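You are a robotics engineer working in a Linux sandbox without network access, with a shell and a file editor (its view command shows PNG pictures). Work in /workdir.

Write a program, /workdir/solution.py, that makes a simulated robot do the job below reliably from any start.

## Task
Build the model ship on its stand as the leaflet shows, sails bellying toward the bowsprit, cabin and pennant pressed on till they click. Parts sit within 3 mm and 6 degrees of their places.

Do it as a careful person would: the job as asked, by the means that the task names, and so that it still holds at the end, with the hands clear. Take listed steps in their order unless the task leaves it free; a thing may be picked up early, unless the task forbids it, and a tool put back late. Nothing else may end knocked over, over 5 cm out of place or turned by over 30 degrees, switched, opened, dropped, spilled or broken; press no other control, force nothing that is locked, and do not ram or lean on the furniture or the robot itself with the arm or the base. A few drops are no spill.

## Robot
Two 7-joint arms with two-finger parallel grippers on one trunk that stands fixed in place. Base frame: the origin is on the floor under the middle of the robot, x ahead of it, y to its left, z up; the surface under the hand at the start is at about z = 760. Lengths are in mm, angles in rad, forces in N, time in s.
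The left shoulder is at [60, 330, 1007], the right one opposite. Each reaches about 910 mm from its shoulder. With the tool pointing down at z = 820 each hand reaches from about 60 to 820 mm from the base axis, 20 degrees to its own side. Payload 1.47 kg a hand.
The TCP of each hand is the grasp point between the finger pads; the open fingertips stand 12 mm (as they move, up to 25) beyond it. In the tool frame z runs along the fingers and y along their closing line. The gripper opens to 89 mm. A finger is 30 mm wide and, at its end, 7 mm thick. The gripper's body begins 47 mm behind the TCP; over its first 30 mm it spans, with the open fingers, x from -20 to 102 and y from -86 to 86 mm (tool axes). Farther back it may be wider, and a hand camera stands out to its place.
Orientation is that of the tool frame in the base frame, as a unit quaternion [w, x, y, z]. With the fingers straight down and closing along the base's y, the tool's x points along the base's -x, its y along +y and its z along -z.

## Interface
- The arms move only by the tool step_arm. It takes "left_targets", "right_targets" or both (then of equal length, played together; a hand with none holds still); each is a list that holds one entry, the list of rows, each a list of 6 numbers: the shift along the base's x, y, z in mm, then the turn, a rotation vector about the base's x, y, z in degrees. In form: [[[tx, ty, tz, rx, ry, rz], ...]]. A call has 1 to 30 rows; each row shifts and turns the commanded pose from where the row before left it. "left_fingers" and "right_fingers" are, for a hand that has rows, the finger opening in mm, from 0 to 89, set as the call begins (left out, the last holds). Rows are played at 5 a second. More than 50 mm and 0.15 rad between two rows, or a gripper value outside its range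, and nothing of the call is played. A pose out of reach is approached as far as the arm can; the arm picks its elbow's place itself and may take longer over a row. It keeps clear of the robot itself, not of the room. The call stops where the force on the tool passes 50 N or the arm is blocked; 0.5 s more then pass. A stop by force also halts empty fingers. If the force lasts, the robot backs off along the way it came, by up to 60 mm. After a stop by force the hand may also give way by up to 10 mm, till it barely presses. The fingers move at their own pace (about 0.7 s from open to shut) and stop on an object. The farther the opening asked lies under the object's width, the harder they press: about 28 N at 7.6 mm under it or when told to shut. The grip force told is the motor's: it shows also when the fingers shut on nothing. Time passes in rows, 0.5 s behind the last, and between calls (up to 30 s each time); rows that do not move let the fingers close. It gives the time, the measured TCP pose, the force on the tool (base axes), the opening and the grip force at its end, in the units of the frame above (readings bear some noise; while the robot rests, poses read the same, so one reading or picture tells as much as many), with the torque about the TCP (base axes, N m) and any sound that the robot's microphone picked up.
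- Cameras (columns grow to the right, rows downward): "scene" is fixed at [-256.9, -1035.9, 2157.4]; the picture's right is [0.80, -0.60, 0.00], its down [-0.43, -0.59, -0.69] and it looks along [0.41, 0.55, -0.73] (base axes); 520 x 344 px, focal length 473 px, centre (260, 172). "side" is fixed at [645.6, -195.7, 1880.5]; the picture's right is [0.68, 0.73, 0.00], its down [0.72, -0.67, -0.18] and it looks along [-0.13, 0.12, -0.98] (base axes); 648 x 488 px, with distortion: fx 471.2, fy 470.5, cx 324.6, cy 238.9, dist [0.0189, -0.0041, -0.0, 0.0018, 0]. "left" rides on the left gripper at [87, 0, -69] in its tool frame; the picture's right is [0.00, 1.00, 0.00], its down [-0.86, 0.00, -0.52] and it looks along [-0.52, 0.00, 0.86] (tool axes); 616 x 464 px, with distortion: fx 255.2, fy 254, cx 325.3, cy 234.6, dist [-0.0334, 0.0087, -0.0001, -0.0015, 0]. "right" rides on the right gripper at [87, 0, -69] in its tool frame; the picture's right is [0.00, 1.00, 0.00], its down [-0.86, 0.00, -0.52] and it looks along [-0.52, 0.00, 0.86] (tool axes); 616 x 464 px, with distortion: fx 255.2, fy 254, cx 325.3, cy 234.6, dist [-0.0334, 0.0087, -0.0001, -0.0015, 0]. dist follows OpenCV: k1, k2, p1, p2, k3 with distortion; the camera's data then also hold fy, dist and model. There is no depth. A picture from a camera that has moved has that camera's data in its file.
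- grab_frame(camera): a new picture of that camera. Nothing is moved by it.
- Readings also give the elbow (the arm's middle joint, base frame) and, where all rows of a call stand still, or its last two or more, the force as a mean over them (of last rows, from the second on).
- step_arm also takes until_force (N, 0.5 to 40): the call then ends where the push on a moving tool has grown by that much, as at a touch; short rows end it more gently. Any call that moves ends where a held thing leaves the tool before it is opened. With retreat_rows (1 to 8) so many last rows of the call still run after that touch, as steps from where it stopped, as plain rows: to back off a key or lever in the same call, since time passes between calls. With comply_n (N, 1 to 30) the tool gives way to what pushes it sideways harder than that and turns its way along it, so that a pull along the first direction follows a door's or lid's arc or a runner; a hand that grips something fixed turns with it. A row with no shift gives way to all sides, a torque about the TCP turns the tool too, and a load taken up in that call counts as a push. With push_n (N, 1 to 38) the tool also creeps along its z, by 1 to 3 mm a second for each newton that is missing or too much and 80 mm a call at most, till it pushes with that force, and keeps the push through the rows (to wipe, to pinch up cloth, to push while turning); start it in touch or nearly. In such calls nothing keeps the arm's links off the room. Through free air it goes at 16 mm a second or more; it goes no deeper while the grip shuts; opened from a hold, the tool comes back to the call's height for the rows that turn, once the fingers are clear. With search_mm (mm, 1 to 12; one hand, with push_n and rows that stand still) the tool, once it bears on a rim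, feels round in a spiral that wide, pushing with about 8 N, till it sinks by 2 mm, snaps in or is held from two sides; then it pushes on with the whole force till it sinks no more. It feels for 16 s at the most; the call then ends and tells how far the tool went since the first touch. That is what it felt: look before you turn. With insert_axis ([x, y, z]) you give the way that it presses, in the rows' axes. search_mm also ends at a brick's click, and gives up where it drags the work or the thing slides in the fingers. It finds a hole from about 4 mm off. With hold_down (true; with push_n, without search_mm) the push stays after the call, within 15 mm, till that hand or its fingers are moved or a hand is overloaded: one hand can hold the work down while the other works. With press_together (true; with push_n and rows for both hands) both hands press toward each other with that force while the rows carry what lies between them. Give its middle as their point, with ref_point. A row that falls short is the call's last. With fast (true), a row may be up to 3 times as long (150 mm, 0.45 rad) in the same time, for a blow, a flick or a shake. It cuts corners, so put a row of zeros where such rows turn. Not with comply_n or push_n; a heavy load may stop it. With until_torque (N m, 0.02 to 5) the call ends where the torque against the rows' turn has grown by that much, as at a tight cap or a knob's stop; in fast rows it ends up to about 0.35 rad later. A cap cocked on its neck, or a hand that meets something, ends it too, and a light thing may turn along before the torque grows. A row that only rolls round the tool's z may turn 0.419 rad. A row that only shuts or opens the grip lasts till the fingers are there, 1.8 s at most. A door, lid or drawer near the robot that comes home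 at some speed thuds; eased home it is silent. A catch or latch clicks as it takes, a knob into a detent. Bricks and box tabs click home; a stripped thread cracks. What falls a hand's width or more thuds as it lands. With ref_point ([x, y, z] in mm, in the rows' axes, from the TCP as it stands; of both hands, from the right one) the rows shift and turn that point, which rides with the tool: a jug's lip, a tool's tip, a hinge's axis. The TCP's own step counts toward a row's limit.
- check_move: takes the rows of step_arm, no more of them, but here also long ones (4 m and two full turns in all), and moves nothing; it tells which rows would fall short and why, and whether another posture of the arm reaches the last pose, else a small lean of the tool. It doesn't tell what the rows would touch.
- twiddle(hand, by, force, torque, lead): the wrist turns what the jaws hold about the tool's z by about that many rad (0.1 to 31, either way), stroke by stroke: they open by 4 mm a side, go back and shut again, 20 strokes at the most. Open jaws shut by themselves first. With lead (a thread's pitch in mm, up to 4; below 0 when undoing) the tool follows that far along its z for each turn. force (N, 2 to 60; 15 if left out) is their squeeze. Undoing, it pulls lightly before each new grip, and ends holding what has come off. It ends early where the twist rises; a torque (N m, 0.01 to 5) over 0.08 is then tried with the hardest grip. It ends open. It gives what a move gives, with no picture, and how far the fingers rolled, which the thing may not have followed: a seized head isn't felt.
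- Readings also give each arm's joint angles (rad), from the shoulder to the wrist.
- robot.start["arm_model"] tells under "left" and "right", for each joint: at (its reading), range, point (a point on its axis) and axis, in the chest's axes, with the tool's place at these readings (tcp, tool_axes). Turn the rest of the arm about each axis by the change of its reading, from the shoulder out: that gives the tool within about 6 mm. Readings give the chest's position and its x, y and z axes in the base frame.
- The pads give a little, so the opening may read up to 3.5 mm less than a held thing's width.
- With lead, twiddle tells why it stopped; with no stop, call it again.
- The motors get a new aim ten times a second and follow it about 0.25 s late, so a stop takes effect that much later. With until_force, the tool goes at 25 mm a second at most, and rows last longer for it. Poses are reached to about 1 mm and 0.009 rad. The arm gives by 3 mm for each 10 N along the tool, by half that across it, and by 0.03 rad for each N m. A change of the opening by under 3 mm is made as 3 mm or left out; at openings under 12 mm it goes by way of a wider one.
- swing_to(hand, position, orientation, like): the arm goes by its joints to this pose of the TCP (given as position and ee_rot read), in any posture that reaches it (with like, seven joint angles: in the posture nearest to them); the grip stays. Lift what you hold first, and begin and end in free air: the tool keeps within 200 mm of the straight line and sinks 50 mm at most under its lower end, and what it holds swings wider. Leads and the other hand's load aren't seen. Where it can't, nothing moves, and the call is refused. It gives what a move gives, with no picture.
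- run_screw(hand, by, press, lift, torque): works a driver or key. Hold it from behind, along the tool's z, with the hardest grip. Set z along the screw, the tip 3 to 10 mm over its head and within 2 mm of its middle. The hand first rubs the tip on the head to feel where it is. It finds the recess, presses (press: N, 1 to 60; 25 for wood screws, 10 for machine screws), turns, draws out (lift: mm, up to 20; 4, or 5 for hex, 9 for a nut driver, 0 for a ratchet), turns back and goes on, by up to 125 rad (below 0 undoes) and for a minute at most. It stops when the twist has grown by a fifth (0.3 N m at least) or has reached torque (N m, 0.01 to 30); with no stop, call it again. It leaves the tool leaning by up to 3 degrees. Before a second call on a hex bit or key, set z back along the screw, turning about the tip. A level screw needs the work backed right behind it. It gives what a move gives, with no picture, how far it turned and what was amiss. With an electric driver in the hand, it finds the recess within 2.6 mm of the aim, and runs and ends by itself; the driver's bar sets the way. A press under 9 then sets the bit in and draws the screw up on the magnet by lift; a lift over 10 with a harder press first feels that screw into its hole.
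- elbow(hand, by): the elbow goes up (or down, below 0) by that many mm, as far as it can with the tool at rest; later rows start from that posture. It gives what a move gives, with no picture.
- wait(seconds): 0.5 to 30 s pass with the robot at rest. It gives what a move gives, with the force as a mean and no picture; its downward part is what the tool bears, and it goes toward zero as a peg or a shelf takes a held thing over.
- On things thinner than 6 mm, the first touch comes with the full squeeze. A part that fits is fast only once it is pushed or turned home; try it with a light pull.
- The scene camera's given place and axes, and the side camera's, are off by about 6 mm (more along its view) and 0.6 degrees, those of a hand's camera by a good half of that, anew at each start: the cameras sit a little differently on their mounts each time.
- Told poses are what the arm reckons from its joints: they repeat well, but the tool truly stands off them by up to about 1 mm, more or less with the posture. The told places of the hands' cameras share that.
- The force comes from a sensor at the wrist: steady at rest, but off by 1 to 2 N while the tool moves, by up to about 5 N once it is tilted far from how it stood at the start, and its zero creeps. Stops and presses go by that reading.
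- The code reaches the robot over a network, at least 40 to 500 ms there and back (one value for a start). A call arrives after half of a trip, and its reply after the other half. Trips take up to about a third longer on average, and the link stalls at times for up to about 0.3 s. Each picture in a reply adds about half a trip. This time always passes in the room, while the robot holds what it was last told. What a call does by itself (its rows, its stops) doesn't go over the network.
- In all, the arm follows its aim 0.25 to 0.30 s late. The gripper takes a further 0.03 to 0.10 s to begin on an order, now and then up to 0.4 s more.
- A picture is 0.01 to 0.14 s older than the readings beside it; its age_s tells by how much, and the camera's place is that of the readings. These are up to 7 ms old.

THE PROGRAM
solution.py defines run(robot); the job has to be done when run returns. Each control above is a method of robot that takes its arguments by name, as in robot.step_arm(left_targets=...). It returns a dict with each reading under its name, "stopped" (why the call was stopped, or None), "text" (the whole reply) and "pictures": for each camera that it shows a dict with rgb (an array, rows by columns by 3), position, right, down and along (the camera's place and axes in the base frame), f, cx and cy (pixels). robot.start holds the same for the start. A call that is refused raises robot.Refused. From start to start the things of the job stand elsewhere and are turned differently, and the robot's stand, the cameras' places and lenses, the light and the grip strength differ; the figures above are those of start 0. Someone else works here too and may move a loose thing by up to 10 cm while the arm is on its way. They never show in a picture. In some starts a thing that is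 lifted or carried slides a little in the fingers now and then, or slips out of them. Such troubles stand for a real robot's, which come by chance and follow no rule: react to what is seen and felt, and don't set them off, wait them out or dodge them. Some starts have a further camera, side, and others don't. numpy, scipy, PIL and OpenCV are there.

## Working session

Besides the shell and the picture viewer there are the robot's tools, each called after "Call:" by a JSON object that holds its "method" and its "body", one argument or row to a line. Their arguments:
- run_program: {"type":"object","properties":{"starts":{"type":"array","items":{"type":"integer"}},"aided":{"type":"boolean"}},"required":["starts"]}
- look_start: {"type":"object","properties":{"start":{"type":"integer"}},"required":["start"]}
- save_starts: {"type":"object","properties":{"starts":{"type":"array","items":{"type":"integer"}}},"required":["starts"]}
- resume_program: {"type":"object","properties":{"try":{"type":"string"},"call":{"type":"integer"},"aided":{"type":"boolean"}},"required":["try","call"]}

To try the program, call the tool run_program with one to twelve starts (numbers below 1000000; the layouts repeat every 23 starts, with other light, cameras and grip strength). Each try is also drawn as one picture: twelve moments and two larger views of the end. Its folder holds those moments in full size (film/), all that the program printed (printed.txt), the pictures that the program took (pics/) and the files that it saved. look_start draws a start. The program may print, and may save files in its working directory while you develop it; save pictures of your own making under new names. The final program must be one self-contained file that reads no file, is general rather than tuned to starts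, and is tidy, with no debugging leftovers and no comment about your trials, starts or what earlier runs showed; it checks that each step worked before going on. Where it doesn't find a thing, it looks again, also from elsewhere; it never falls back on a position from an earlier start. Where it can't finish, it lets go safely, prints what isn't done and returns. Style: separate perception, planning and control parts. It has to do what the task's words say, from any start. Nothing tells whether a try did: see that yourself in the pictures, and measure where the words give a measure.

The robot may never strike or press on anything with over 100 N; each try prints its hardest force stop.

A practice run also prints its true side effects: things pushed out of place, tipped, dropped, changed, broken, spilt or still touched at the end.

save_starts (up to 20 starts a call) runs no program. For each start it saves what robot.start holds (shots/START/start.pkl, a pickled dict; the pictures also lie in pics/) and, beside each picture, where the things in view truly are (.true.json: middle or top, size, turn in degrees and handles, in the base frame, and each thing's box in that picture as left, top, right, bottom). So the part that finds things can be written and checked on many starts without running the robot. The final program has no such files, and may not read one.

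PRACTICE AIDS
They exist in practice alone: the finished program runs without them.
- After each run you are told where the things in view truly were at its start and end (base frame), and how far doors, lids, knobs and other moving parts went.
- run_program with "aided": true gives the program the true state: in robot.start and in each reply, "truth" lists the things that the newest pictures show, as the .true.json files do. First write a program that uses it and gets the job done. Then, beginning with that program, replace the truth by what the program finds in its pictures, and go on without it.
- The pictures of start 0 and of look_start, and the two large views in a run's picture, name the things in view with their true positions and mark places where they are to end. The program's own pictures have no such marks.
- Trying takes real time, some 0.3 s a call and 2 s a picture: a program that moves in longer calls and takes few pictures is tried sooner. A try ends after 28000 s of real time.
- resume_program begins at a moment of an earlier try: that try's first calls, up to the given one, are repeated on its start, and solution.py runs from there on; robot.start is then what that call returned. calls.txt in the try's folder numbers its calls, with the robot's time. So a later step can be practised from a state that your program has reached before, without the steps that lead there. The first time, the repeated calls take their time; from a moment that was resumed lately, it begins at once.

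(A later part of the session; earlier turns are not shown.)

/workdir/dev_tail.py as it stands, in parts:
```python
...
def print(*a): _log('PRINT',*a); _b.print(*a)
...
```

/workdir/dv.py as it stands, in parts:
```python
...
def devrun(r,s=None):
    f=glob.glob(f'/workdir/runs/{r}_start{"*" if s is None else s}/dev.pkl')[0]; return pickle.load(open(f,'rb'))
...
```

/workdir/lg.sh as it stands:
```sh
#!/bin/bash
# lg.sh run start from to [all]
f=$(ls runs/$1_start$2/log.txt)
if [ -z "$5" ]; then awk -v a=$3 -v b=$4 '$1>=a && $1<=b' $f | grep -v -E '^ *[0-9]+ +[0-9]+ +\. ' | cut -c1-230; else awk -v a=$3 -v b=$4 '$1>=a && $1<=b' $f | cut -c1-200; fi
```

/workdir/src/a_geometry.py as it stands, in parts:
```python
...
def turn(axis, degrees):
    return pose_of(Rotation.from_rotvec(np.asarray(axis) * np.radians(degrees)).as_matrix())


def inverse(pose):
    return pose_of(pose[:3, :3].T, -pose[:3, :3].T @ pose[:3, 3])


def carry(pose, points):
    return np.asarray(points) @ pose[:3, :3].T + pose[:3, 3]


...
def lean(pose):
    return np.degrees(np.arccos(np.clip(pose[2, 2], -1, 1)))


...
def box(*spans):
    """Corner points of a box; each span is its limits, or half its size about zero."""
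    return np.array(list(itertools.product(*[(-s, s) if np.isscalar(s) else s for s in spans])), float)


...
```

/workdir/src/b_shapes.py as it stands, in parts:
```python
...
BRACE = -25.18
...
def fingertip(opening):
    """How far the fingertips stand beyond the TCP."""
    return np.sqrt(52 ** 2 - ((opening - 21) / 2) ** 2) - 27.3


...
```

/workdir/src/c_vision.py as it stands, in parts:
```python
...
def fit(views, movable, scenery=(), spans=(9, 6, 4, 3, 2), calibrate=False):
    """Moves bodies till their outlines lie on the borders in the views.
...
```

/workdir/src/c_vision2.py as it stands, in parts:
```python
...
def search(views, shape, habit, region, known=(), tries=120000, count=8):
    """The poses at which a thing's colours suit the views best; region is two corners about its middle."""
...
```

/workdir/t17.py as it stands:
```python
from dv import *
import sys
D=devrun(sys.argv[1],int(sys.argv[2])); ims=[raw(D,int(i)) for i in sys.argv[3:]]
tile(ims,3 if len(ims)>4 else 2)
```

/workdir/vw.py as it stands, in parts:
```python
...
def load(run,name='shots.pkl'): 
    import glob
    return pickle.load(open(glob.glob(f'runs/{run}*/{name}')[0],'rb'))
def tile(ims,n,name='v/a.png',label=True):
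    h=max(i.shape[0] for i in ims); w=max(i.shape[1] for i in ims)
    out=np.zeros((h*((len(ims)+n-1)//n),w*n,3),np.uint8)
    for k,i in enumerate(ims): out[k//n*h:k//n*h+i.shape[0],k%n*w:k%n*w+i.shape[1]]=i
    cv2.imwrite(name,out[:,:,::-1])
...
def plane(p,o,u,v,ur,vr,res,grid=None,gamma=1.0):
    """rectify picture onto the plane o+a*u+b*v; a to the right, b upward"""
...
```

```bash
cd /workdir && ./lg.sh 014 3 200 900 | grep -v -E 'cornered|PRINT|RECOVER| path |fetching|layby|relay|PUT_ON' | grep -v -E 'locate v.* (pennant|cabin|bowsprit) \[' | cut -c1-170 | head -110
```

```text
207   332  FIT31 locate_ship v[38,39,40] True q0 0.68 best 0.68/936 n1 stand [-0.9  2.2  0.6  0.   0.3 -0.1] 
207   332  FIT32 measure v[38,39,40]  q0.61/208 cabin [ 0.5 -0.6 -0.4 -1.2 -0.4  0.3] stand [ 0.   0.2  0.2  0.2 -0.   0. ] 
207   332  JUDGE cabin True off seat [ 0.5  0.5 -0.9  0.3 -1.4  0.3]
207   332  TAKE bowsprit <left w4 at[54.  0.  4.] z[-0.9  0.   0.5] y[-0. -1. -0.] c6.5>
221   363  TAKE bowsprit <right w18 at[ 1.  0. 28.] z[ 0.  0. -1.] y[-0. -1. -0.] c0.8>
244   398   FIT37 track v[47]  q0 0.68 best 0.68/181 n1 bowsprit [ 0.3 -0.6 -0.4  0.7  0.2  0.2] 
244   398  LINE_UP bowsprit <right w18 at[ 1.  0. 28.] z[-0. -0. -1.] y[-0. -1.  0.] c0.9> False
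255   412   FIT38 track v[50]  q0 0.55 best 0.55/178 n1 bowsprit [ 0.2  0.2 -0.2 -0.2 -0.1 -0.4] 
255   412   FIT39 locate_ship v[48,49,50] True q0 0.77 best 0.77/647 n1 stand [ 1.4 -1.3 -1.7  0.  -0.5  0.2] 
255   412   FIT40 measure v[48,49,50]  q0.68/525 bowsprit [-0.1 -0.1  0.1 -0.   0.   0.5] stand [ 0.4  0.5 -0.5  0.2 -0.3 -0. ] 
258   416   FIT41 measure v[48,49,51]  q0.66/518 bowsprit [ 0.2 -0.  -0.2 -0.   0.1  0. ] stand [-0.1  0.2  0.2  0.1 -0.  -0. ] 
258   416  INSERT bowsprit 
263   424  RAISED the bowsprit did not go in ['put_on']
264   425  LINE_UP bowsprit <right w18 at[ 1.  0. 28.] z[-0. -0. -1.] y[-0. -1.  0.] c0.9> True
274   434   FIT42 track v[54]  q0 0.60 best 0.60/170 n1 bowsprit [ 0.1 -0.  -0.1 -0.1  0.  -0.1] 
274   434   LOOK_AT  190 2
274   434   FIT43 locate_ship v[52,53,54] True q0 0.78 best 0.78/617 n1 stand [ 0.2 -0.2 -0.  -0.2 -0.  -0.1] 
274   434   FIT44 measure v[52,53,54]  q0.69/516 bowsprit [-0.1 -0.   0.1  0.1 -0.   0.1] stand [ 0. -0. -0. -0. -0.  0.] 
277   438   FIT45 measure v[52,53,55]  q0.68/512 bowsprit [ 0.1  0.  -0.1 -0.   0.  -0. ] stand [-0.5 -0.   0.5  0.   0.2  0. ] 
277   438  INSERT bowsprit 
295   468  RELEASE bowsprit
308   483  FIT46 locate_ship v[56,57,58] True q0 0.71 best 0.71/1278 n1 stand [-0.3 -0.4  0.  -0.3  0.2  0.2] 
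308   483  FIT47 measure v[56,57,58]  q0.61/383 bowsprit [-0.5  0.1 -0.9 -0.8  0.7  0.1] stand [ 0.  -0.5  0.5 -0.2 -0.  -0. ] 
308   483  JUDGE bowsprit True off seat [ 1.5  0.2  0.6 -0.4 -0.5  0.3]
310   493  TAKE tall mast <left w7 at[-17.   8.  53.] z[ 0.9 -0.4  0. ] y[0.4 0.9 0. ] c0.2>
324   511   FIT48 locate v[59,60,61] True q0 0.77 best 0.77/2446 n1 tall mast [ 1.1  0.6  0.1  0.2  0.  -0.1] 
324   511   FIT49 locate v[59,60,61] True q0 0.77 best 0.77/1238 n1 middle mast [ 1.   1.5  0.7 -0.1 -0.2  0.1] 
324   511   FIT50 locate v[59,60,61] True q0 0.73 best 0.73/1074 n1 short mast [1.  0.1 0.6 0.  0.2 0.2] 
332   524   FIT51 track v[62]  q0 0.66 best 0.66/434 n1 tall mast [ 0.2  0.9 -0.1  0.9 -0.   0.1] 
334   530  TAKE tall mast <right w16 at[  0.   0. 191.] z[ 0.  0. -1.] y[ 1. -0. -0.] c0.1>
347   548   FIT52 track v[63,64,65]  q0 0.74 best 0.74/746 n1 tall mast [-0.9  0.  -0.3 -0.1  0.  -0.2] 
356   562   FIT53 track v[66]  q0 0.71 best 0.71/372 n1 tall mast [-0.4  0.4 -0.4 -0.2 -0.1 -0. ] 
358   566  LINE_UP tall mast <right w16 at[  0.   0. 191.] z[-0.  0. -1.] y[ 1. -0. -0.] c0.1> False
371   591   FIT54 track v[69]  q0 0.77 best 0.77/396 n1 tall mast [-0.3 -0.6 -0.5  0.2 -0.2  0.3] 
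371   591   FIT55 locate_ship v[67,68,69] True q0 0.67 best 0.67/967 n1 stand [ 0.9 -0.2  0.  -0.1 -0.  -0.1] 
371   591   FIT56 measure v[67,68,69]  q0.78/1183 tall mast [ 0.   0.1  0.1 -0.   0.1 -0. ] stand [ 0. -0.  0. -0.  0.  0.] 
374   595   FIT57 measure v[67,68,70]  q0.79/1182 tall mast [ 0.  -0.  -0.2  0.  -0.1  0. ] stand [ 0.1 -0.  -0.   0.  -0.   0.1] 
374   595  INSERT tall mast 
376   604  RELEASE tall mast
389   618  FIT58 locate_ship v[71,72,73] True q0 0.72 best 0.72/1681 n1 stand [-0.3  0.  -0.2 -0.   0.1  0.1] 
389   618  FIT59 measure v[71,72,73]  q0.78/796 tall mast [ 0.4 -0.1 -0.1 -0.1 -0.1 -0.1] stand [ 0.1  0.   0.1  0.  -0.1  0. ] 
389   618  JUDGE tall mast True off seat [-0.3 -0.1 -0.  -0.2  0.1  0. ]
391   627  TAKE short mast <left w7 at[-19.   9.  63.] z[ 0.9 -0.4 -0.3] y[-0.4 -0.9 -0. ] c0.7>
405   648   FIT60 locate v[74,75,76] True q0 0.65 best 0.65/1010 n1 short mast [ 0.5 -0.1 -0.6  0.2 -0.5 -0.4] 
411   659   RAISED the fingers did not get hold of the short mast ['take', 'grip']
412   661  TAKE short mast <left w7 at[-17.   8.  61.] z[ 0.9 -0.4  0.3] y[-0.4 -0.9 -0. ] c1.3>
425   679   FIT61 locate v[77,78,79] True q0 0.75 best 0.75/1114 n1 short mast [ 0.2 -0.8  0.7  0.5 -0.2  0.4] 
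431   690   RAISED the fingers did not get hold of the short mast ['take', 'grip']
432   692  handover short mast 2s
434   709  TAKE short mast <right w7 at[-19.   9.  63.] z[ 0.9 -0.4 -0.3] y[0.4 0.9 0. ] c1.6>
447   725   FIT62 locate v[80,81,82] True q0 0.84 best 0.84/1247 n1 short mast [-0.6 -0.5 -1.  -0.5  0.1  0.1] 
453   736   RAISED the fingers did not get hold of the short mast ['take', 'grip']
455   744  TAKE short mast <left w7 at[-17.   8.  61.] z[ 0.9 -0.4  0.3] y[0.4 0.9 0. ] c1.7>
469   770   FIT63 locate v[83,84,85] True q0 0.82 best 0.82/1215 n1 short mast [ 0.1  0.3 -0.1  0.1  0.4 -0.2] 
475   780   RAISED the fingers did not get hold of the short mast ['take', 'grip']
480   799  TAKE short mast <right w7 at[-17.   8.  58.] z[ 0.6 -0.3  0.7] y[-0.4 -0.9 -0. ] c2.9>
494   819   FIT64 locate v[86,87,88] True q0 0.83 best 0.83/1244 n1 short mast [ 0.4 -0.8  0.7 -0.3 -0.4  0.1] 
494   819   FIT65 locate v[86,87,88] True q0 0.83 best 0.83/739 n1 middle mast [-0.8 -0.3  1.  -0.4  0.1  0.1] 
500   830   RAISED the fingers did not get hold of the short mast ['take', 'grip']
501   832  TAKE short mast <right w7 at[-13.  16.  63.] z[ 0.6 -0.7  0.5] y[0.8 0.6 0. ] c3.3>
514   855   FIT66 locate v[89,90,91] True q0 0.81 best 0.81/996 n1 short mast [-0.5  1.4  0.1  0.2  0.5 -0.1] 
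520   865   RAISED the fingers did not get hold of the short mast ['take', 'grip']
521   867  TAKE short mast <right w7 at[-13.  16.  63.] z[ 0.6 -0.7  0.5] y[-0.8 -0.6 -0. ] c3.3>
532   887   FIT67 locate v[92,93] True q0 0.78 best 0.78/773 n1 short mast [ 2.3 -0.1 -0.3 -6.1  8.9 -3.8] 
532   887  handover short mast 2s
532   887  handover short mast 2s
532   887  TAKE short mast <right w7 at[-14.  17.  68.] z[ 0.5 -0.6 -0.6] y[0.8 0.6 0. ] c3.0>
549   924   FIT68 locate v[94,95,96] True q0 0.75 best 0.75/1118 n1 short mast [-0.1  0.7  0.5  0.5  0.1 -0.2] 
555   934   RAISED the fingers did not get hold of the short mast ['take', 'grip']
556   936  handover short mast 2s
556   936  TAKE short mast <right w16 at[-10.   3. 122.] z[ 0.1 -0.  -1. ] y[ 0.2  1.  -0. ] c3.8>
569   963   FIT69 locate v[97,98,99] True q0 0.66 best 0.66/794 n1 short mast [ -3.3   0.   -0.4   6.8 -11.    2.4] 
569   963  TAKE short mast <right w7 at[-13.  16.  63.] z[ 0.6 -0.7  0.5] y[-0.8 -0.6 -0. ] c2.9>
583   992   FIT70 locate v[100,101] True q0 0.74 best 0.74/767 n1 short mast [ 0.4 -0.7  1.   0.2  0.3  0.1] 
589  1002   RAISED the fingers did not get hold of the short mast ['take', 'grip']
593  1014  TAKE short mast <left w7 at[-21.   0.  63.] z[ 0.9 -0.   0.5] y[-0. -1. -0.] c3.4>
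609  1040   FIT71 locate v[102,103,104] True q0 0.80 best 0.80/1122 n1 short mast [ 3.4  1.5  0.6 -3.2  7.9 -5.3] 
615  1050   RAISED the fingers did not get hold of the short mast ['take', 'grip']
621  1082  TAKE short mast <right w7 at[-15.  18.  66.] z[ 0.6 -0.7 -0.4] y[-0.8 -0.6 -0. ] c3.0>
633  1098   FIT72 locate v[105,106,107] True q0 0.59 best 0.59/896 n25 short mast [-2.1 -1.9  0.2  4.8 -7.5  2. ] 5s
639  1114   RAISED stopped in row 4 (right hand): the held thing left the tool; the commanded pose is now the measured one ['take', 'slide']
640  1115 FIND short mast 
640  1115  LOOK_AT  270 3
652  1133  FIT73 locate v[108,109,110] True q0 0.80 best 0.80/791 n7 short mast ('[413. -88. 772.] h-23', 76) 
653  1140  TAKE short mast <left w7 at[-17.   8.  66.] z[ 0.9 -0.4  0. ] y[0.4 0.9 0. ] c0.9>
668  1167   FIT74 locate v[111,112,113] True q0 0.78 best 0.78/1223 n1 short mast [-0.2  1.1  0.2 -0.  -0.2  0.1] 
676  1179   FIT75 track v[114]  q0 0.70 best 0.70/376 n1 short mast [-1.  -0.4 -0.   0.6  0.6  0.2] 
678  1186  TAKE short mast <right w16 at[  0.   0. 121.] z[ 0.  0. -1.] y[-0. -1. -0.] c0.2>
691  1203   FIT76 track v[115,116,117]  q0 0.82 best 0.82/650 n1 short mast [-0.9 -0.5  0.6  0.  -0.4 -0.3] 
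700  1216   FIT77 track v[118]  q0 0.85 best 0.85/309 n1 short mast [ 0.4 -0.  -0.2 -0.   0.1  0.3] 
704  1227  LINE_UP short mast <right w16 at[ -0.  -0. 121.] z[ 0.  0. -1.] y[ 0. -1. -0.] c0.2> False
717  1255   FIT78 track v[121]  q0 0.82 best 0.82/174 n1 short mast [ 0.1  0.6  0.3 -0.2  0.3  0. ] 
717  1255   FIT79 locate_ship v[119,120,121] True q0 0.72 best 0.72/1921 n1 stand [-1.  -0.4  0.2  0.   0.1 -0.2] 
717  1255   FIT80 measure v[119,120,121]  q0.86/751 short mast [-0.  -0.1 -0.1  0.  -0.1  0. ] stand [ 0.  0. -0. -0. -0. -0.] 
720  1260   FIT81 measure v[119,120,122]  q0.86/673 short mast [-0.  -0.  -0.1  0.  -0.  -0. ] stand [ 0.2 -0.  -0.1 -0.  -0.  -0. ] 
720  1260  INSERT short mast 
722  1269  RELEASE short mast
735  1284  FIT82 locate_ship v[123,124,125] True q0 0.73 best 0.73/1917 n1 stand [ 0.1 -0.1  0.3  0.  -0.  -0.3] 
735  1284  FIT83 measure v[123,124,125]  q0.87/334 short mast [-0.9 -0.7  0.2 -0.4  1.   0.2] stand [-0.9  0.3  0.7  0.1  0.2 -0.6] 
735  1284  JUDGE short mast True off seat [-0.5 -0.8 -0.9 -0.6 -0.4  0.7]
735  1284  TAKE middle mast <right w7 at[-15.   7.  46.] z[ 0.8 -0.4  0.5] y[0.4 0.9 0. ] c0.6>
750  1313   FIT84 locate v[126,127,128] True q0 0.75 best 0.75/1423 n1 middle mast [ 1.3 -1.  -1.3  0.3  0.1 -0.1] 
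756  1323   RAISED the fingers did not get hold of the middle mast ['take', 'grip']
757  1325  TAKE middle mast <right w7 at[-15.   7.  46.] z[ 0.8 -0.4  0.5] y[-0.4 -0.9 -0. ] c0.9>
770  1344   FIT85 locate v[129,130,131] True q0 0.82 best 0.82/2097 n1 middle mast [-1.1  0.  -0.1  0.3  0.3  0.1] 
776  1354   RAISED the fingers did not get hold of the middle mast ['take', 'grip']
778  1361  TAKE middle mast <left w7 at[-21.   0.  53.] z[ 1.  -0.  -0.3] y[-0. -1. -0.] c1.7>
791  1379   FIT86 locate v[132,133,134] True q0 0.76 best 0.76/1743 n1 middle mast [-0.1  0.2 -0.7 -0.4 -0.1 -0.3] 
797  1391   RAISED the fingers did not get hold of the middle mast ['take', 'grip']
798  1393  TAKE middle mast <left w7 at[-21.   0.  53.] z[ 1.  -0.  -0.3] y[0. 1. 0.] c1.7>
```

```bash
cd /workdir && grep -n -A32 "^def grasps_of\|^def pinch" src_013/d_planning.py | grep -n -i -B2 -A8 "yard\|SAILS" | head -40; cat > t18.py <<'EOF'
from dv import *
import re,sys
for r,s in [a.split(':') for a in sys.argv[1:]]:
    D=devrun(r,int(s)); L=open(f'runs/{r}_start{s}/log.txt').read().split('\n'); cur=None
    for i,l in enumerate(L):
        m=re.search(r'TAKE (\w+ mast) <(\w+) w7 at\[(.*?)\] z\[(.*?)\]',l)
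        if 'TAKE' in l: cur=m; fit=None
        if cur and fit is None and (k:=re.search(r'FIT(\d+) locate',l)): fit=D['fits'][int(k[1])]
        if cur and fit and "'until_force': 4.0" in l:
            P=fit['after'][cur[1]][0]; T=D['views'][fit['views'][-1]]['tools'][cur[2]].copy()
            T=D['views'][fit['views'][-1]]['tools'][cur[2]].copy(); b=fit['before'][cur[1]][0]; T=P@inverse(b)@T
            T[:3,3]=np.array(re.search(r'\[(.*?)\]',l)[1].split(),float)
            M=turn(Z,-BRACE)@inverse(P)@T; tip=fingertip(21)-1.06
            c=carry(M,box(15,(-18.5,18.5),(tip,))); mid=carry(M,[0,0,fingertip(7.2)])
            print(r,s,l[:4],cur[1],'TOUCH' if 'TOUCH' in l else '     ','FAIL' if any('did not get' in x for x in L[i:i+4]) else '    ','tip mid',mid.round(1),'corners x',c[:,0].round(1),'z',c[:,2].round(),'lean',round(lean(P)),'up',(P@turn(Z,BRACE))[2,:3].round(2)); cur=None
EOF
export OMP_NUM_THREADS=1 OPENBLAS_NUM_THREADS=1; python3 t18.py 014:1 014:2 014:3 | head -50
```

```text
014 1 537  short mast TOUCH      tip mid [ 3.2  0.9 66.5] corners x [2.5 2.6 2.5 2.6] z [81. 81. 51. 51.] lean 84 up [-0.98  0.16  0.1 ]
014 1 617  middle mast TOUCH      tip mid [ 3.7 -0.6 56.6] corners x [3.2 3.1 3.1 3. ] z [72. 72. 42. 42.] lean 90 up [-0.98  0.18  0.  ]
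014 2 275  tall mast TOUCH FAIL tip mid [-0.9  0.6 53.6] corners x [-5.4 -5.4  2.5  2.5] z [39. 39. 68. 68.] lean 86 up [-0.98  0.21  0.06]
014 2 294  tall mast TOUCH FAIL tip mid [-0.5  0.5 86.4] corners x [-4.9 -5.   2.8  2.8] z [ 72.  72. 101. 101.] lean 86 up [-0.98  0.21  0.07]
014 2 313  tall mast TOUCH FAIL tip mid [-4.5  1.8 45.9] corners x [ -0.7 -16.3   6.3  -9.3] z [32. 32. 61. 61.] lean 85 up [-0.98  0.2   0.08]
014 2 333  tall mast TOUCH FAIL tip mid [-6.   3.  47.6] corners x [-10.9   4.7 -17.8  -2.2] z [62. 62. 33. 33.] lean 82 up [-0.98  0.16  0.14]
014 2 424  short mast TOUCH      tip mid [ 3.3  0.8 66.9] corners x [2.8 2.7 2.8 2.7] z [52. 52. 82. 82.] lean 92 up [-0.98  0.2  -0.04]
014 2 476  middle mast            tip mid [  3.   -0.5 101.7] corners x [ 6.2  6.2 -1.4 -1.3] z [116. 116.  87.  87.] lean 94 up [-0.92 -0.38 -0.07]
014 3 328  tall mast TOUCH      tip mid [ 2.9  0.8 51.8] corners x [2.3 2.3 2.3 2.3] z [67. 67. 37. 37.] lean 99 up [-0.97  0.21 -0.15]
014 3 409  short mast TOUCH FAIL tip mid [-0.6  0.2 57.9] corners x [-5.1 -5.   2.7  2.7] z [44. 44. 73. 73.] lean 75 up [-0.96  0.04  0.26]
014 3 429  short mast TOUCH FAIL tip mid [-0.2  1.2 66.5] corners x [ 3.1  3.2 -4.7 -4.6] z [52. 52. 81. 81.] lean 75 up [-0.97  0.05  0.26]
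014 3 451  short mast TOUCH FAIL tip mid [-0.7  0.1 58.7] corners x [ 2.5  2.6 -5.2 -5.2] z [73. 73. 44. 44.] lean 75 up [-0.96  0.04  0.26]
014 3 473  short mast TOUCH FAIL tip mid [-1.   0.6 67. ] corners x [-5.6 -5.4  2.2  2.3] z [81. 81. 52. 52.] lean 75 up [-0.97  0.03  0.26]
014 3 498  short mast TOUCH FAIL tip mid [-6.7 -0.1 72.3] corners x [  3.6   3.5 -17.7 -17.8] z [61. 61. 82. 82.] lean 75 up [-0.96  0.04  0.27]
014 3 518  short mast TOUCH FAIL tip mid [-6.6  3.5 70.6] corners x [-21.7  -6.   -8.1   7.6] z [83. 83. 57. 57.] lean 75 up [-0.97  0.03  0.26]
014 3 553  short mast TOUCH FAIL tip mid [-9.1  4.1 59.5] corners x [ -9.7   5.8 -25.   -9.5] z [72. 72. 47. 47.] lean 75 up [-0.95 -0.15  0.26]
014 3 587  short mast TOUCH FAIL tip mid [-6.6  2.9 71.2] corners x [  7.5  -8.2  -6.  -21.7] z [58. 58. 84. 84.] lean 76 up [-0.97  0.07  0.25]
014 3 613  short mast TOUCH FAIL tip mid [-7.1 -2.6 72. ] corners x [ -8.5   7.1 -22.2  -6.6] z [59. 59. 85. 85.] lean 77 up [-0.97 -0.08  0.23]
014 3 637  short mast TOUCH      tip mid [-0.9  0.5 57.2] corners x [  1.3 -14.3  11.6  -4.1] z [43. 44. 71. 71.] lean 78 up [-0.97  0.08  0.21]
014 3 672  short mast            tip mid [ 3.4  0.3 66.3] corners x [2.9 2.8 2.9 2.8] z [81. 81. 51. 51.] lean 76 up [-0.97 -0.08  0.24]
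014 3 754  middle mast TOUCH FAIL tip mid [-3.5  0.2 54.8] corners x [-11.5 -11.6   3.5   3.4] z [68. 68. 42. 42.] lean 98 up [-0.96 -0.23 -0.14]
014 3 774  middle mast TOUCH FAIL tip mid [-3.6  0.1 54.7] corners x [  3.4   3.3 -11.6 -11.6] z [41. 41. 67. 67.] lean 98 up [-0.96 -0.24 -0.14]
014 3 795  middle mast TOUCH FAIL tip mid [-1.8 -0.1 48.5] corners x [-13.6   2.1  -6.6   9. ] z [34. 34. 63. 63.] lean 98 up [-0.96 -0.23 -0.14]
014 3 828  middle mast            tip mid [  4.1   1.3 101.3] corners x [3.5 3.5 3.5 3.6] z [ 86.  86. 116. 116.] lean 98 up [-0.96  0.23 -0.14]
```

```bash
cd /workdir && ./lg.sh 014 1 81 86 all | grep -v FIT;  ./lg.sh 014 1 381 760 | grep -v -E 'cornered|PRINT|RECOVER| path |fetching|layby|relay|PUT_ON|no spot|LAY_ASIDE bowsprit' | grep -v -E 'locate v.* (pennant|cabin|bowsprit) \[' | cut -c1-170 | grep -v LOOK_AT | head -64
```

```text
 82   151   . step_ R [ 650.6 -105.1  844.5] F [ 0.5 -0.2 -0.3] w 88.9 {'right_fingers': 89.0}   
 83   152   . step_ R [ 651.3 -104.2  844.8] F [0.3 0.  0. ] w 88.9    
 84   153   . step_ R [ 654.1 -107.6  817.5] F [-2.9 -6.1 13.5] w 90.5    
 85   154   . step_ R [ 654.2 -107.6  817. ] F [ -9.3 -11.9  28.5] w 90.5    
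 85   154   RAISED the arm fell short ['take', 'grip', 'slide']
 85   154 PRINT Setback: the arm fell short.
 85   154 RECOVER
 86   156 PLACE_STAND
 86   156  cornered [578. -68. 760.] h-90 3s
 86   156  TAKE stand <right w84 at[ 0.  0. 18.] z[ 0.  0. -1.] y[0. 1. 0.] c1.5>
391   626   SET_DOWN bowsprit <left w18 at[ 0.  0. 29.] z[ 0.5 -0.  -0.9] y[ 0.  1. -0.] c3.0> [624. 369. 769.] h10
396   637    FIT65 track v[80]  q0 0.68 best 0.68/130 n1 bowsprit [-0.1  0.1  0.4  0.1  0.2  0.2] 
398   642    RELEASE bowsprit
411   658  TAKE bowsprit <left w18 at[-1.  0. 30.] z[ 0.5  0.  -0.9] y[-0. -1. -0.] c2.1>
433   694   FIT68 track v[87]  q0 0.64 best 0.64/160 n1 bowsprit [-0.2 -0.4 -0.4  0.7  0.8  0.7] 
433   694  LINE_UP bowsprit <left w18 at[-0.  0. 30.] z[ 0.5 -0.  -0.9] y[ 0. -1.  0.] c2.5> False
443   706   FIT69 track v[90]  q0 0.66 best 0.66/154 n1 bowsprit [-0.1  0.2 -0.3 -0.6 -0.2  0.1] 
443   706   FIT70 locate_ship v[88,89,90] True q0 0.72 best 0.72/275 n1 stand [ 1.5 -0.6  1.1  0.  -0.4  0.2] 
443   706   FIT71 measure v[88,89,90]  q0.71/454 bowsprit [-0.1  0.1  0.1  0.   0.1 -0.1] stand [ 0.4 -0.2  1.   0.  -0.3  0.1] 
446   709   FIT72 measure v[88,89,91]  q0.73/430 bowsprit [ 0.1  0.1 -0.  -0.   0.2 -0.1] stand [ 0.   0.2 -0.  -0.  -0.1 -0. ] 
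446   709  INSERT bowsprit 
449   718  RELEASE bowsprit
462   734  FIT73 locate_ship v[92,93,94] True q0 0.62 best 0.62/1003 n1 stand [-0.1 -0.2  0.7  0.   0.1  0.2] 
462   734  FIT74 measure v[92,93,94]  q0.52/335 bowsprit [-0.4  0.4  2.5  0.7  0.6 -0.4] stand [-0.   0.1 -0.1  0.2  0.1  0. ] 
462   734  JUDGE bowsprit True off seat [-0.6 -0.2 -0.1 -0.4  0.1 -0.6]
462   734  TAKE tall mast <left w16 at[ -9.   0. 189.] z[ 0.5  0.  -0.9] y[0. 1. 0.] c2.1>
478   764   FIT75 locate v[95,96,97] True q0 0.74 best 0.74/1743 n1 tall mast [-1.1 -0.9 -0.4  0.6  0.1 -0.2] 
478   764   FIT76 locate v[95,96,97] True q0 0.59 best 0.59/715 n25 middle mast [ 0.6  1.6  0.6  0.  -0.4  0.3] 5s
478   764   FIT77 locate v[95,96,97] True q0 0.79 best 0.79/655 n1 short mast [ 0.9  1.4  0.6  0.   0.2 -0. ] 
486   781   FIT78 track v[98]  q0 0.83 best 0.83/729 n1 tall mast [ 0.1  0.9  0.5 -1.  -0.1 -0.2] 
486   781  LINE_UP tall mast <left w16 at[ -9.   0. 190.] z[ 0.5 -0.  -0.9] y[ 0.  1. -0.] c0.7> False
499   808   FIT79 track v[101]  q0 0.78 best 0.78/720 n1 tall mast [-0.2 -0.5  0.3  0.1 -0.1 -0.1] 
499   808   FIT80 locate_ship v[99,100,101] True q0 0.61 best 0.61/375 n1 stand [-0.7  3.7  0.3  0.1  0.   0.1] 
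499   808   FIT81 measure v[99,100,101]  q0.81/2171 tall mast [-0. -0.  0. -0. -0. -0.] stand [-0.   0.2  0.2  0.1  0.  -0. ] 
502   812   FIT82 measure v[99,100,102]  q0.81/2187 tall mast [-0.  -0.  -0.1 -0.  -0.  -0. ] stand [-0.1  0.2  0.1 -0.  -0.1 -0.1] 
502   812  INSERT tall mast 
506   824  RELEASE tall mast
519   840  FIT83 locate_ship v[103,104,105] True q0 0.70 best 0.70/2069 n1 stand [-0.2 -1.5  0.2 -0.4  0.2  0.1] 
519   840  FIT84 measure v[103,104,105]  q0.73/1672 tall mast [-0.2 -0.3  0.3 -0.2  0.1 -0.1] stand [ 0.1  0.  -1.7  0.2 -0.   0.1] 
519   840  JUDGE tall mast True off seat [ 0.5 -0.2 -2.2 -0.  -0.6 -0.2]
521   848  TAKE short mast <right w7 at[-17.   8.  66.] z[ 0.9 -0.4  0. ] y[0.4 0.9 0. ] c0.0>
533   864   FIT85 locate v[106,107,108] True q0 0.74 best 0.74/1291 n1 short mast [-0.7 -0.9 -0.9 -0.2  0.3 -0.1] 
533   864   FIT86 locate v[106,107,108] True q0 0.66 best 0.66/1432 n1 middle mast [-0.5 -1.2 -1.6 -0.3  0.7 -0.3] 
541   877   FIT87 track v[109]  q0 0.68 best 0.68/397 n1 short mast [ 0.7  1.2 -0.8  0.1  0.5  0.3] 
543   885  TAKE short mast <left w16 at[ -4.   0. 121.] z[ 0.3  0.  -1. ] y[-0. -1. -0.] c0.2>
556   900   FIT88 track v[110,111,112]  q0 0.78 best 0.78/510 n1 short mast [-0.4  0.1  1.4  0.4 -0.4 -0.2] 
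565   914   FIT89 track v[113]  q0 0.78 best 0.78/215 n1 short mast [ 1.1 -0.6  0.1 -0.   0.7  0.1] 
567   919  LINE_UP short mast <left w16 at[ -4.  -0. 121.] z[ 0.2 -0.  -1. ] y[ 0. -1.  0.] c0.2> False
580   940   FIT90 track v[116]  q0 0.69 best 0.69/192 n1 short mast [ 0.6  0.3  0.2 -0.2  0.4 -0.1] 
580   940   FIT91 locate_ship v[114,115,116] True q0 0.65 best 0.65/1540 n1 stand [ 0.9 -1.7  0.4  0.1 -0.2 -0.1] 
580   940   FIT92 measure v[114,115,116]  q0.69/635 short mast [-0.4 -0.  -0.8  0.  -0.6 -0.1] stand [ 0.  0.  0.  0. -0.  0.] 
583   945   FIT93 measure v[114,115,117]  q0.70/589 short mast [-0. -0. -0.  0. -0.  0.] stand [-0.  -0.  -0.  -0.  -0.  -0.1] 
583   945  INSERT short mast 
586   957  RELEASE short mast
599   972  FIT94 locate_ship v[118,119,120] True q0 0.62 best 0.62/1965 n1 stand [-0.5  0.5  0.5  0.1  0.1 -0.1] 
599   972  FIT95 measure v[118,119,120]  q0.66/456 short mast [-0.6 -1.3  0.4 -1.   0.7  0.1] stand [-0.1 -0.1 -0.5 -0.   0.   0.1] 
599   972  JUDGE short mast True off seat [ 1.1 -0.6 -2.4 -0.6 -0.9 -0.1]
600   981  TAKE middle mast <right w7 at[-17.   8.  56.] z[ 0.9 -0.4  0. ] y[0.4 0.9 0. ] c0.1>
613   999   FIT96 locate v[121,122,123] True q0 0.71 best 0.71/1937 n1 middle mast [-0.3  0.5  0.9  0.1 -0.  -0. ] 
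621  1013   FIT97 track v[124]  q0 0.80 best 0.80/421 n1 middle mast [ 0.1 -0.2 -0.3 -0.   0.2  0.1] 
624  1021  TAKE middle mast <left w16 at[ -4.   0. 156.] z[ 0.3  0.  -1. ] y[-0. -1. -0.] c0.3>
637  1040   FIT98 track v[125,126,127]  q0 0.75 best 0.75/560 n1 middle mast [-1.2  0.1  1.9  0.2 -0.4 -0.1] 
646  1054   FIT99 track v[128]  q0 0.69 best 0.69/266 n1 middle mast [ 0.1 -0.5 -0.4  0.1 -0.1  0.2] 
648  1060  LINE_UP middle mast <left w16 at[ -5.  -0. 156.] z[ 0.3  0.  -1. ] y[ 0. -1.  0.] c0.3> False
659  1081   FIT100 track v[130]  q0 0.76 best 0.76/300 n1 middle mast [ 0.6  0.1  0.3 -0.1  0.3  0.2] 
659  1081   FIT101 locate_ship v[129,130] True q0 0.65 best 0.65/652 n1 stand [ 0.3 -0.8  0.  -0.1 -0.1 -0.2] 
659  1081   FIT102 measure v[129,130]  q0.74/604 middle mast [ 0.  -0.  -0.1  0.  -0.  -0. ] stand [ 0.1  0.4 -0.4 -0.  -0.  -0.1] 
662  1085   FIT103 measure v[129,131]  q0.73/601 middle mast [ 0.1 -0.1 -0.1  0.  -0.   0. ] stand [-0.   0.5 -0.2 -0.   0.  -0. ] 
662  1085  INSERT middle mast 
665  1096  RELEASE middle mast
678  1111  FIT104 locate_ship v[132,133,134] True q0 0.60 best 0.60/476 n1 stand [-0.4 -1.   0.3 -0.2  0.1  0. ] 
678  1111  FIT105 measure v[132,133,134]  q0.15/104 middle mast [-0.2 -0.3 -0.3  0.3 -1.1  0.5] stand [-0.   1.  -0.3 -0.  -0.  -0.5] 
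678  1111  JUDGE middle mast None off seat [-21.2   0.9  -0.4   1.1   0.2   1. ]
692  1139  FIT106 locate_ship v[135,136,137] False q0 0.29 best 0.12/2819 n9 stand [ 0.  0.  0. -0. -0.  0.] 14s
```

```bash
cd /workdir && ./lg.sh 014 3 258 296 all | grep -v FIT | cut -c1-130;  ./lg.sh 014 3 824 1100 | grep -v -E 'cornered|PRINT|RECOVER| path |fetching|layby|relay|PUT_ON|no spot|LAY_ASIDE bowsprit' | grep -v -E 'locate v.* (pennant|cabin|bowsprit) \[' | cut -c1-170 | head -50
```

```text
258   416  INSERT bowsprit 
259   417   . step_ R [498.2 -34.5 880.1] F [ 0.3  0.5 -0.1] w 18.0    
260   419   . step_ R [498.6 -35.  879.1] F [ 0.4 -0.4  0.5] w 18.0 {'until_force': 4.0}  7 (right hand): TOUCH; the commanded pos
261   421   . step_ R [498.6 -35.  878.8] F [ 0.4 -0.7  0.8] w 18.0 {'until_force': 7.0}  7 (right hand): TOUCH; the commanded pos
262   422   . step_ R [497.9 -33.4 879.4] F [ 0.3  0.2 -0.2] w 18.0    
263   424   . step_ R [498.2 -33.8 904. ] F [ 0.2  0.4 -0.2] w 18.0    
263   424  RAISED the bowsprit did not go in ['put_on']
263   424 PRINT Setback: the bowsprit did not go in.
263   424 RECOVER
264   425 PUT_ON bowsprit
264   425  LINE_UP bowsprit <right w18 at[ 1.  0. 28.] z[-0. -0. -1.] y[-0. -1.  0.] c0.9> True
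265   426   . swing R [498.3 -33.9 904.9] F [ 0.2  0.5 -0.2] w 18.0    
266   428   . step_ R [463.1 -33.7 904.6] F [0.  0.4 0.1] w 18.0    
269   431   . step_ R [533.5 -34.6 904.1] F [ 0.3  0.7 -0.2] w 18.0    
272   433   . step_ R [498.  -34.7 904.7] F [ 0.1  0.3 -0.2] w 18.0    
274   434   LOOK_AT  190 2
275   436   . step_ R [498.6 -34.1 884.6] F [0.4 0.4 0. ] w 18.0    
277   438  INSERT bowsprit 
278   439   . step_ R [498.7 -34.1 881.2] F [ 0.1  0.2 -0.3] w 18.0    
279   442   . step_ R [498.7 -34.7 878.3] F [0.3 0.  0.4] w 18.0 {'until_force': 4.0}  8 (right hand): TOUCH; the commanded pose n
280   444   . step_ R [498.7 -34.5 878.1] F [ 0.4 -0.4  0.7] w 18.0 {'until_force': 7.0}  7 (right hand): TOUCH; the commanded pos
281   444   . step_ R [498.  -33.8 881.1] F [ 0.   0.3 -0.2] w 18.0    
282   445   . step_ R [500.7 -34.  881.1] F [-0.2  0.3 -0.1] w 18.0    
283   448   . step_ R [501.3 -33.9 879.3] F [-0.2  0.5  0. ] w 18.0 {'until_force': 4.0}  7 (right hand): TOUCH; the commanded pos
284   450   . step_ R [501.6 -34.2 879.3] F [-0.3  0.8  1.8] w 18.0 {'until_force': 7.0}  8 (right hand): TOUCH; the commanded pos
285   451   . step_ R [500.8 -33.6 879.8] F [-0.2  0.3 -0.2] w 18.0    
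286   452   . step_ R [496.1 -33.9 880.4] F [ 0.   0.2 -0.3] w 18.0    
287   454   . step_ R [496.4 -34.3 878.6] F [-0.4  0.1  0.2] w 18.0 {'until_force': 4.0}  7 (right hand): TOUCH; the commanded pos
288   456   . step_ R [496.6 -34.4 878.4] F [-0.2 -0.4  0.5] w 18.0 {'until_force': 7.0}  7 (right hand): TOUCH; the commanded pos
289   457   . step_ R [496.  -33.3 880.4] F [-0.3  0.5 -0.4] w 18.0    
290   458   . step_ R [499.  -31.9 880.3] F [-0.4  0.7 -0.1] w 18.0    
291   460   . step_ R [498.5 -32.2 879. ] F [-0.1  0.5  0.5] w 18.0 {'until_force': 4.0}  6 (right hand): TOUCH; the commanded pos
292   462   . step_ R [498.9 -32.  879. ] F [-0.1  1.1  1. ] w 18.0 {'until_force': 7.0}  8 (right hand): TOUCH; the commanded pos
293   463   . step_ R [498.4 -31.  880.3] F [-0.3  0.6 -0.5] w 18.0    
294   464   . step_ R [498.7 -36.3 880.9] F [-0.3  0.4 -0.1] w 18.0    
295   468   . step_ R [498.6 -36.1 869.6] F [-0.3  0.9  1.3] w 18.0 {'until_force': 4.0}  19 (right hand): TOUCH; the commanded po
295   468  RELEASE bowsprit
296   469   . step_ R [498.7 -36.1 869.6] F [-0.3  1.3  1.3] w 18.0    
824  1432   FIT88 locate v[138,139,140] True q0 0.80 best 0.80/1663 n1 middle mast [-2.1  4.9 -0.5 -5.2 -0.9  1.3] 
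832  1444   FIT89 track v[141]  q0 0.80 best 0.80/378 n1 middle mast [-1.2 -2.2  0.9  0.2 -0.1  0.5] 
834  1451  TAKE middle mast <right w16 at[  0.   0. 156.] z[ 0.  0. -1.] y[-0. -1. -0.] c0.2>
847  1467   FIT90 track v[142,143,144]  q0 0.81 best 0.81/775 n1 middle mast [ 0.1  0.5  0.3 -0.2 -0.  -0.3] 
856  1481   FIT91 track v[145]  q0 0.81 best 0.81/352 n1 middle mast [ 0.4 -0.1  0.   0.   0.1 -0.1] 
858  1485  LINE_UP middle mast <right w16 at[  0.   0. 157.] z[-0. -0. -1.] y[-0.  -1.1  0. ] c0.2> False
871  1510   FIT92 track v[148]  q0 0.75 best 0.75/59 n1 middle mast [ 0.2  1.1 -0.5 -0.5 -0.1  1.1] 
871  1510   FIT93 locate_ship v[146,147,148] True q0 0.63 best 0.63/217 n1 stand [-0.  -2.3  0.2 -0.  -0.   1.4] 
871  1510   FIT94 measure v[146,147,148]  q0.85/174 middle mast [ 0.3 -0.4 -0.8  0.  -0.2  0.8] stand [ 0.2  1.7 -0.4  0.1  0.   0. ] 
874  1515   FIT95 measure v[146,147,149]  q0.83/180 middle mast [ 0.1 -0.  -0.3 -0.1 -0.1  0.3] stand [-0.  -0.8 -0.1  0.  -0.   0.4] 
874  1515  INSERT middle mast 
879  1526  RAISED the middle mast did not go in ['put_on']
880  1527  LAY_ASIDE middle mast
880  1527   SET_DOWN middle mast <right w16 at[ -1.  -1. 155.] z[ 0.  0. -1.] y[ 0.  -1.1 -0. ] c0.0> [ 534. -526.  777.] h111
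887  1554    FIT96 track v[150]  q0 0.75 best 0.75/61 n1 middle mast [ 0.2  0.2 -0.5 -0.1 -0.  -0.1] 
889  1559    RELEASE middle mast
902  1573    FIT97 locate v[151,152,153] False q0 0.00 best 0.28/384 n25 middle mast [ 0.  0.  0. -0. -0. -0.] 4s
902  1573    RAISED the middle mast is not where it was put ['set_down']
903  1579 FIND middle mast 
903  1579  LOOK_AT  270 3
913  1592  FIT98 locate v[154,155,156] True q0 0.16 best 0.56/295 n24 middle mast ('[ 674. -328.  774.] h86', 89) 4s
913  1592  UNBLOCK middle mast [499.  24. 843.] h-89
913  1592   FIND middle mast 
913  1592    LOOK_AT  270 3
922  1611    FIT99 locate v[157,158,159] True q0 0.80 best 0.80/1231 n1 middle mast [-0.5  2.9 -1.5  0.4  0.8  1.5] 
922  1611   LAY_ASIDE middle mast
922  1611    TAKE middle mast <right w16 at[ 12. -14. 140.] z[-0.6  0.8  0.1] y[-0.8 -0.6 -0. ] c3.6>
935  1631     FIT100 locate v[160,161,162] True q0 0.71 best 0.71/2002 n1 middle mast [ 0.8  0.2  1.1 -0.4 -0.2  0.1] 
943  1643     FIT101 track v[163]  q0 0.52 best 0.52/932 n68 middle mast [ 0.1  0.3  1.   2.3 -0.5  0.3] 5s
943  1643    SET_DOWN middle mast <right w16 at[ 12. -13. 141.] z[-0.7  0.7  0. ] y[-0.7 -0.7 -0. ] c2.5> [ 371. -506.  772.] h-85
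948  1661     FIT102 track v[164]  q0 0.60 best 0.60/930 n1 middle mast [ 0.1 -0.8 -0.6 -0.3  0.4 -0.3] 
950  1668     RELEASE middle mast
963  1682     FIT103 locate v[165,166,167] True q0 0.73 best 0.73/1999 n1 middle mast [ 0.6 -1.6 10.   2.   4.4  0.3] 
963  1682  UNBLOCK middle mast [499.  24. 843.] h-89
963  1682   FIND middle mast 
963  1682    LOOK_AT  270 3
973  1698    FIT104 locate v[168,169,170] True q0 0.79 best 0.79/1193 n1 middle mast [ 0.2 -0.3  0.1 -0.2 -0.   0.1] 
973  1698   LAY_ASIDE middle mast
973  1698    TAKE middle mast <right w16 at[ 11. -15. 144.] z[-0.6  0.8 -0. ] y[0.8 0.6 0. ] c3.8>
985  1715     FIT105 locate v[171,172,173] True q0 0.73 best 0.73/1113 n1 middle mast [ 1.8  0.   0.7 -0.  -0.1  0.1] 
993  1727     FIT106 track v[174]  q0 0.63 best 0.63/136 n1 middle mast [ 0.6 -0.3  0.4  0.4  0.2 -0.1] 
993  1727    SET_DOWN middle mast <right w16 at[ 11. -14. 144.] z[-0.6  0.8 -0.1] y[ 0.8  0.6 -0. ] c2.5> [ 570. -386.  785.] h176
997  1739     FIT107 track v[175]  q0 0.64 best 0.64/133 n1 middle mast [ 0.7 -0.2 -0.1  0.4  0.1  0.1] 
999  1746     RELEASE middle mast
1012  1760     FIT108 locate v[176,177,178] True q0 0.67 best 0.67/1220 n1 middle mast [ 0.8  1.1  7.6  4.3  6.5 -0.1] 
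1012  1760  UNBLOCK middle mast [499.  24. 843.] h-89
1012  1760   FIND middle mast 
1012  1760    LOOK_AT  270 3
1021  1773    FIT109 locate v[179,180,181] True q0 0.71 best 0.71/1248 n1 middle mast [ 0.2  0.9 -0.9 -0.2  0.1 -0. ] 
1021  1773   LAY_ASIDE middle mast
```

```bash
cd /workdir && export OMP_NUM_THREADS=1 OPENBLAS_NUM_THREADS=1; python3 t17.py 014 2 79 80 81 84; python3 - <<'EOF'
import json,glob,numpy as np
for n in (0,2,3,16):
    T={}
    for f in glob.glob(f'/workdir/shots/{n}/pics/*.true.json'):
        d=json.load(open(f)); d=d if isinstance(d,list) else d.get('things',d)
        for t in d: T[(t['name'],tuple(t.get('centre',t.get('top',[0]))))]=t
    b=[k[1] for k in T if 'board' in k[0]]; m=np.mean(b,0)
    print(n,m.round(), [(k[0][:14],(np.array(k[1])-m)[:2].round().astype(int).tolist(),t.get('size')) for k,t in T.items() if not any(w in k[0] for w in('mast','ship','cabin','bowsprit','pennant','biscuit','plate'))])
EOF
```

```text
0 [554. -58. 772.] []
2 [ 549. -109.  772.] []
3 [464.  29. 772.] []
16 [566.  57. 772.] []
```

View /workdir/v/a.png

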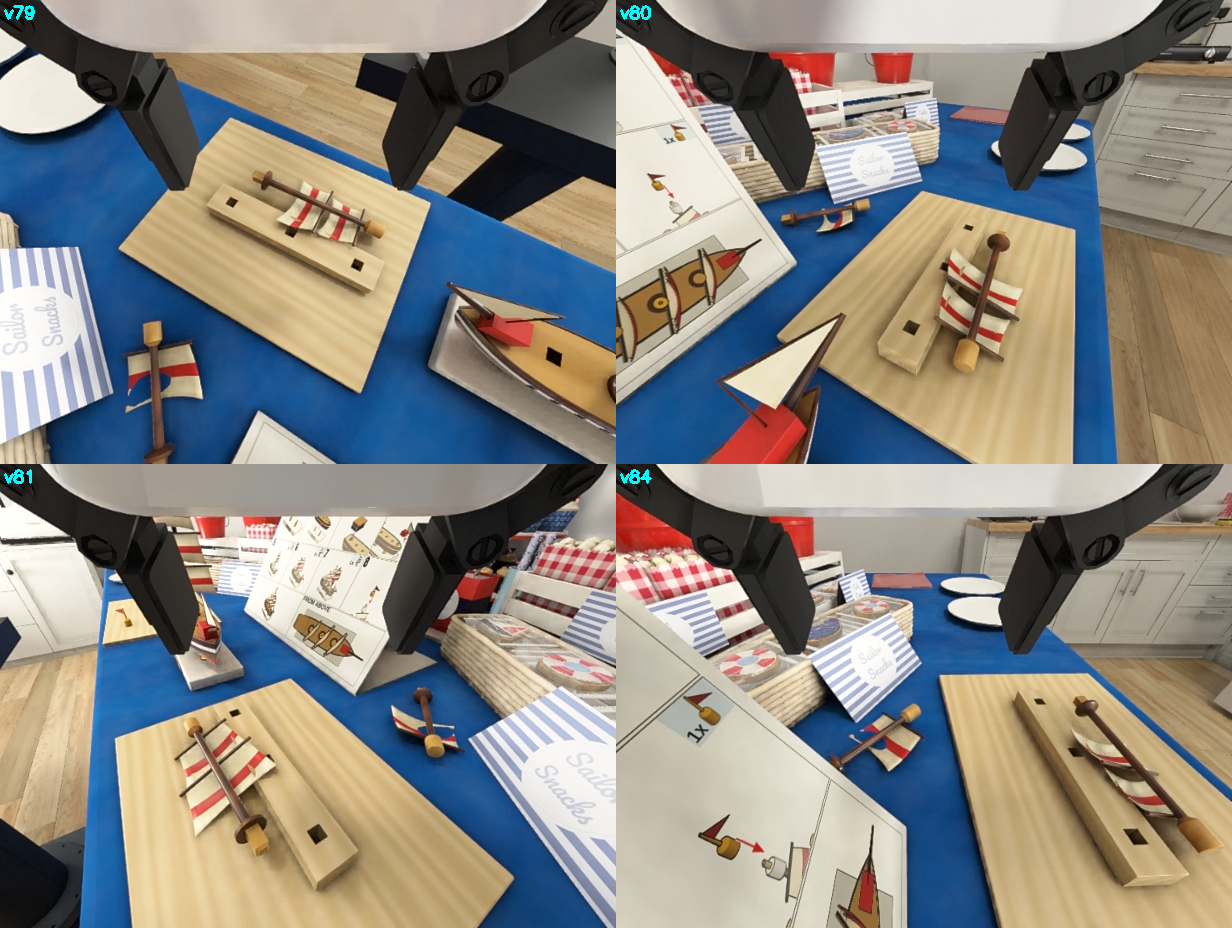

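```bash
cd /workdir && cat > t19.py <<'EOF'
from dv import *
from vw import plane
import json
ims=[]
for n,T in ((0,(530,-50)),(2,(530,-100)),(3,(430,50))):
    st=pickle.load(open(f'shots/{n}/start.pkl','rb')); L=pickle.load(open(f'v/scene{n}.pkl','rb')); print(n,list(st['pictures']),L['back']-T[0],np.mean([b[:2,3] for b in L['boards']],0)-T)
    p=st['pictures'].get('side')
    if p is None: continue
    p={k:(np.array(v) if isinstance(v,list) else v) for k,v in p.items()}
    ims.append(plane(p,(T[0],T[1],760),np.array([0,-1,0]),np.array([1,0,0]),(-800,800),(-150,520),1.25,100))
tile(ims[:2],1)
EOF
export OMP_NUM_THREADS=1 OPENBLAS_NUM_THREADS=1; python3 t19.py
```

```text
0 ['scene', 'right', 'left', 'side'] 202.12954360051276 [23.5 -8.5]
2 ['scene', 'right', 'left', 'side'] 197.0 [19. -9.]
3 ['scene', 'right', 'left', 'side'] 205.0 [ 34. -21.]
```

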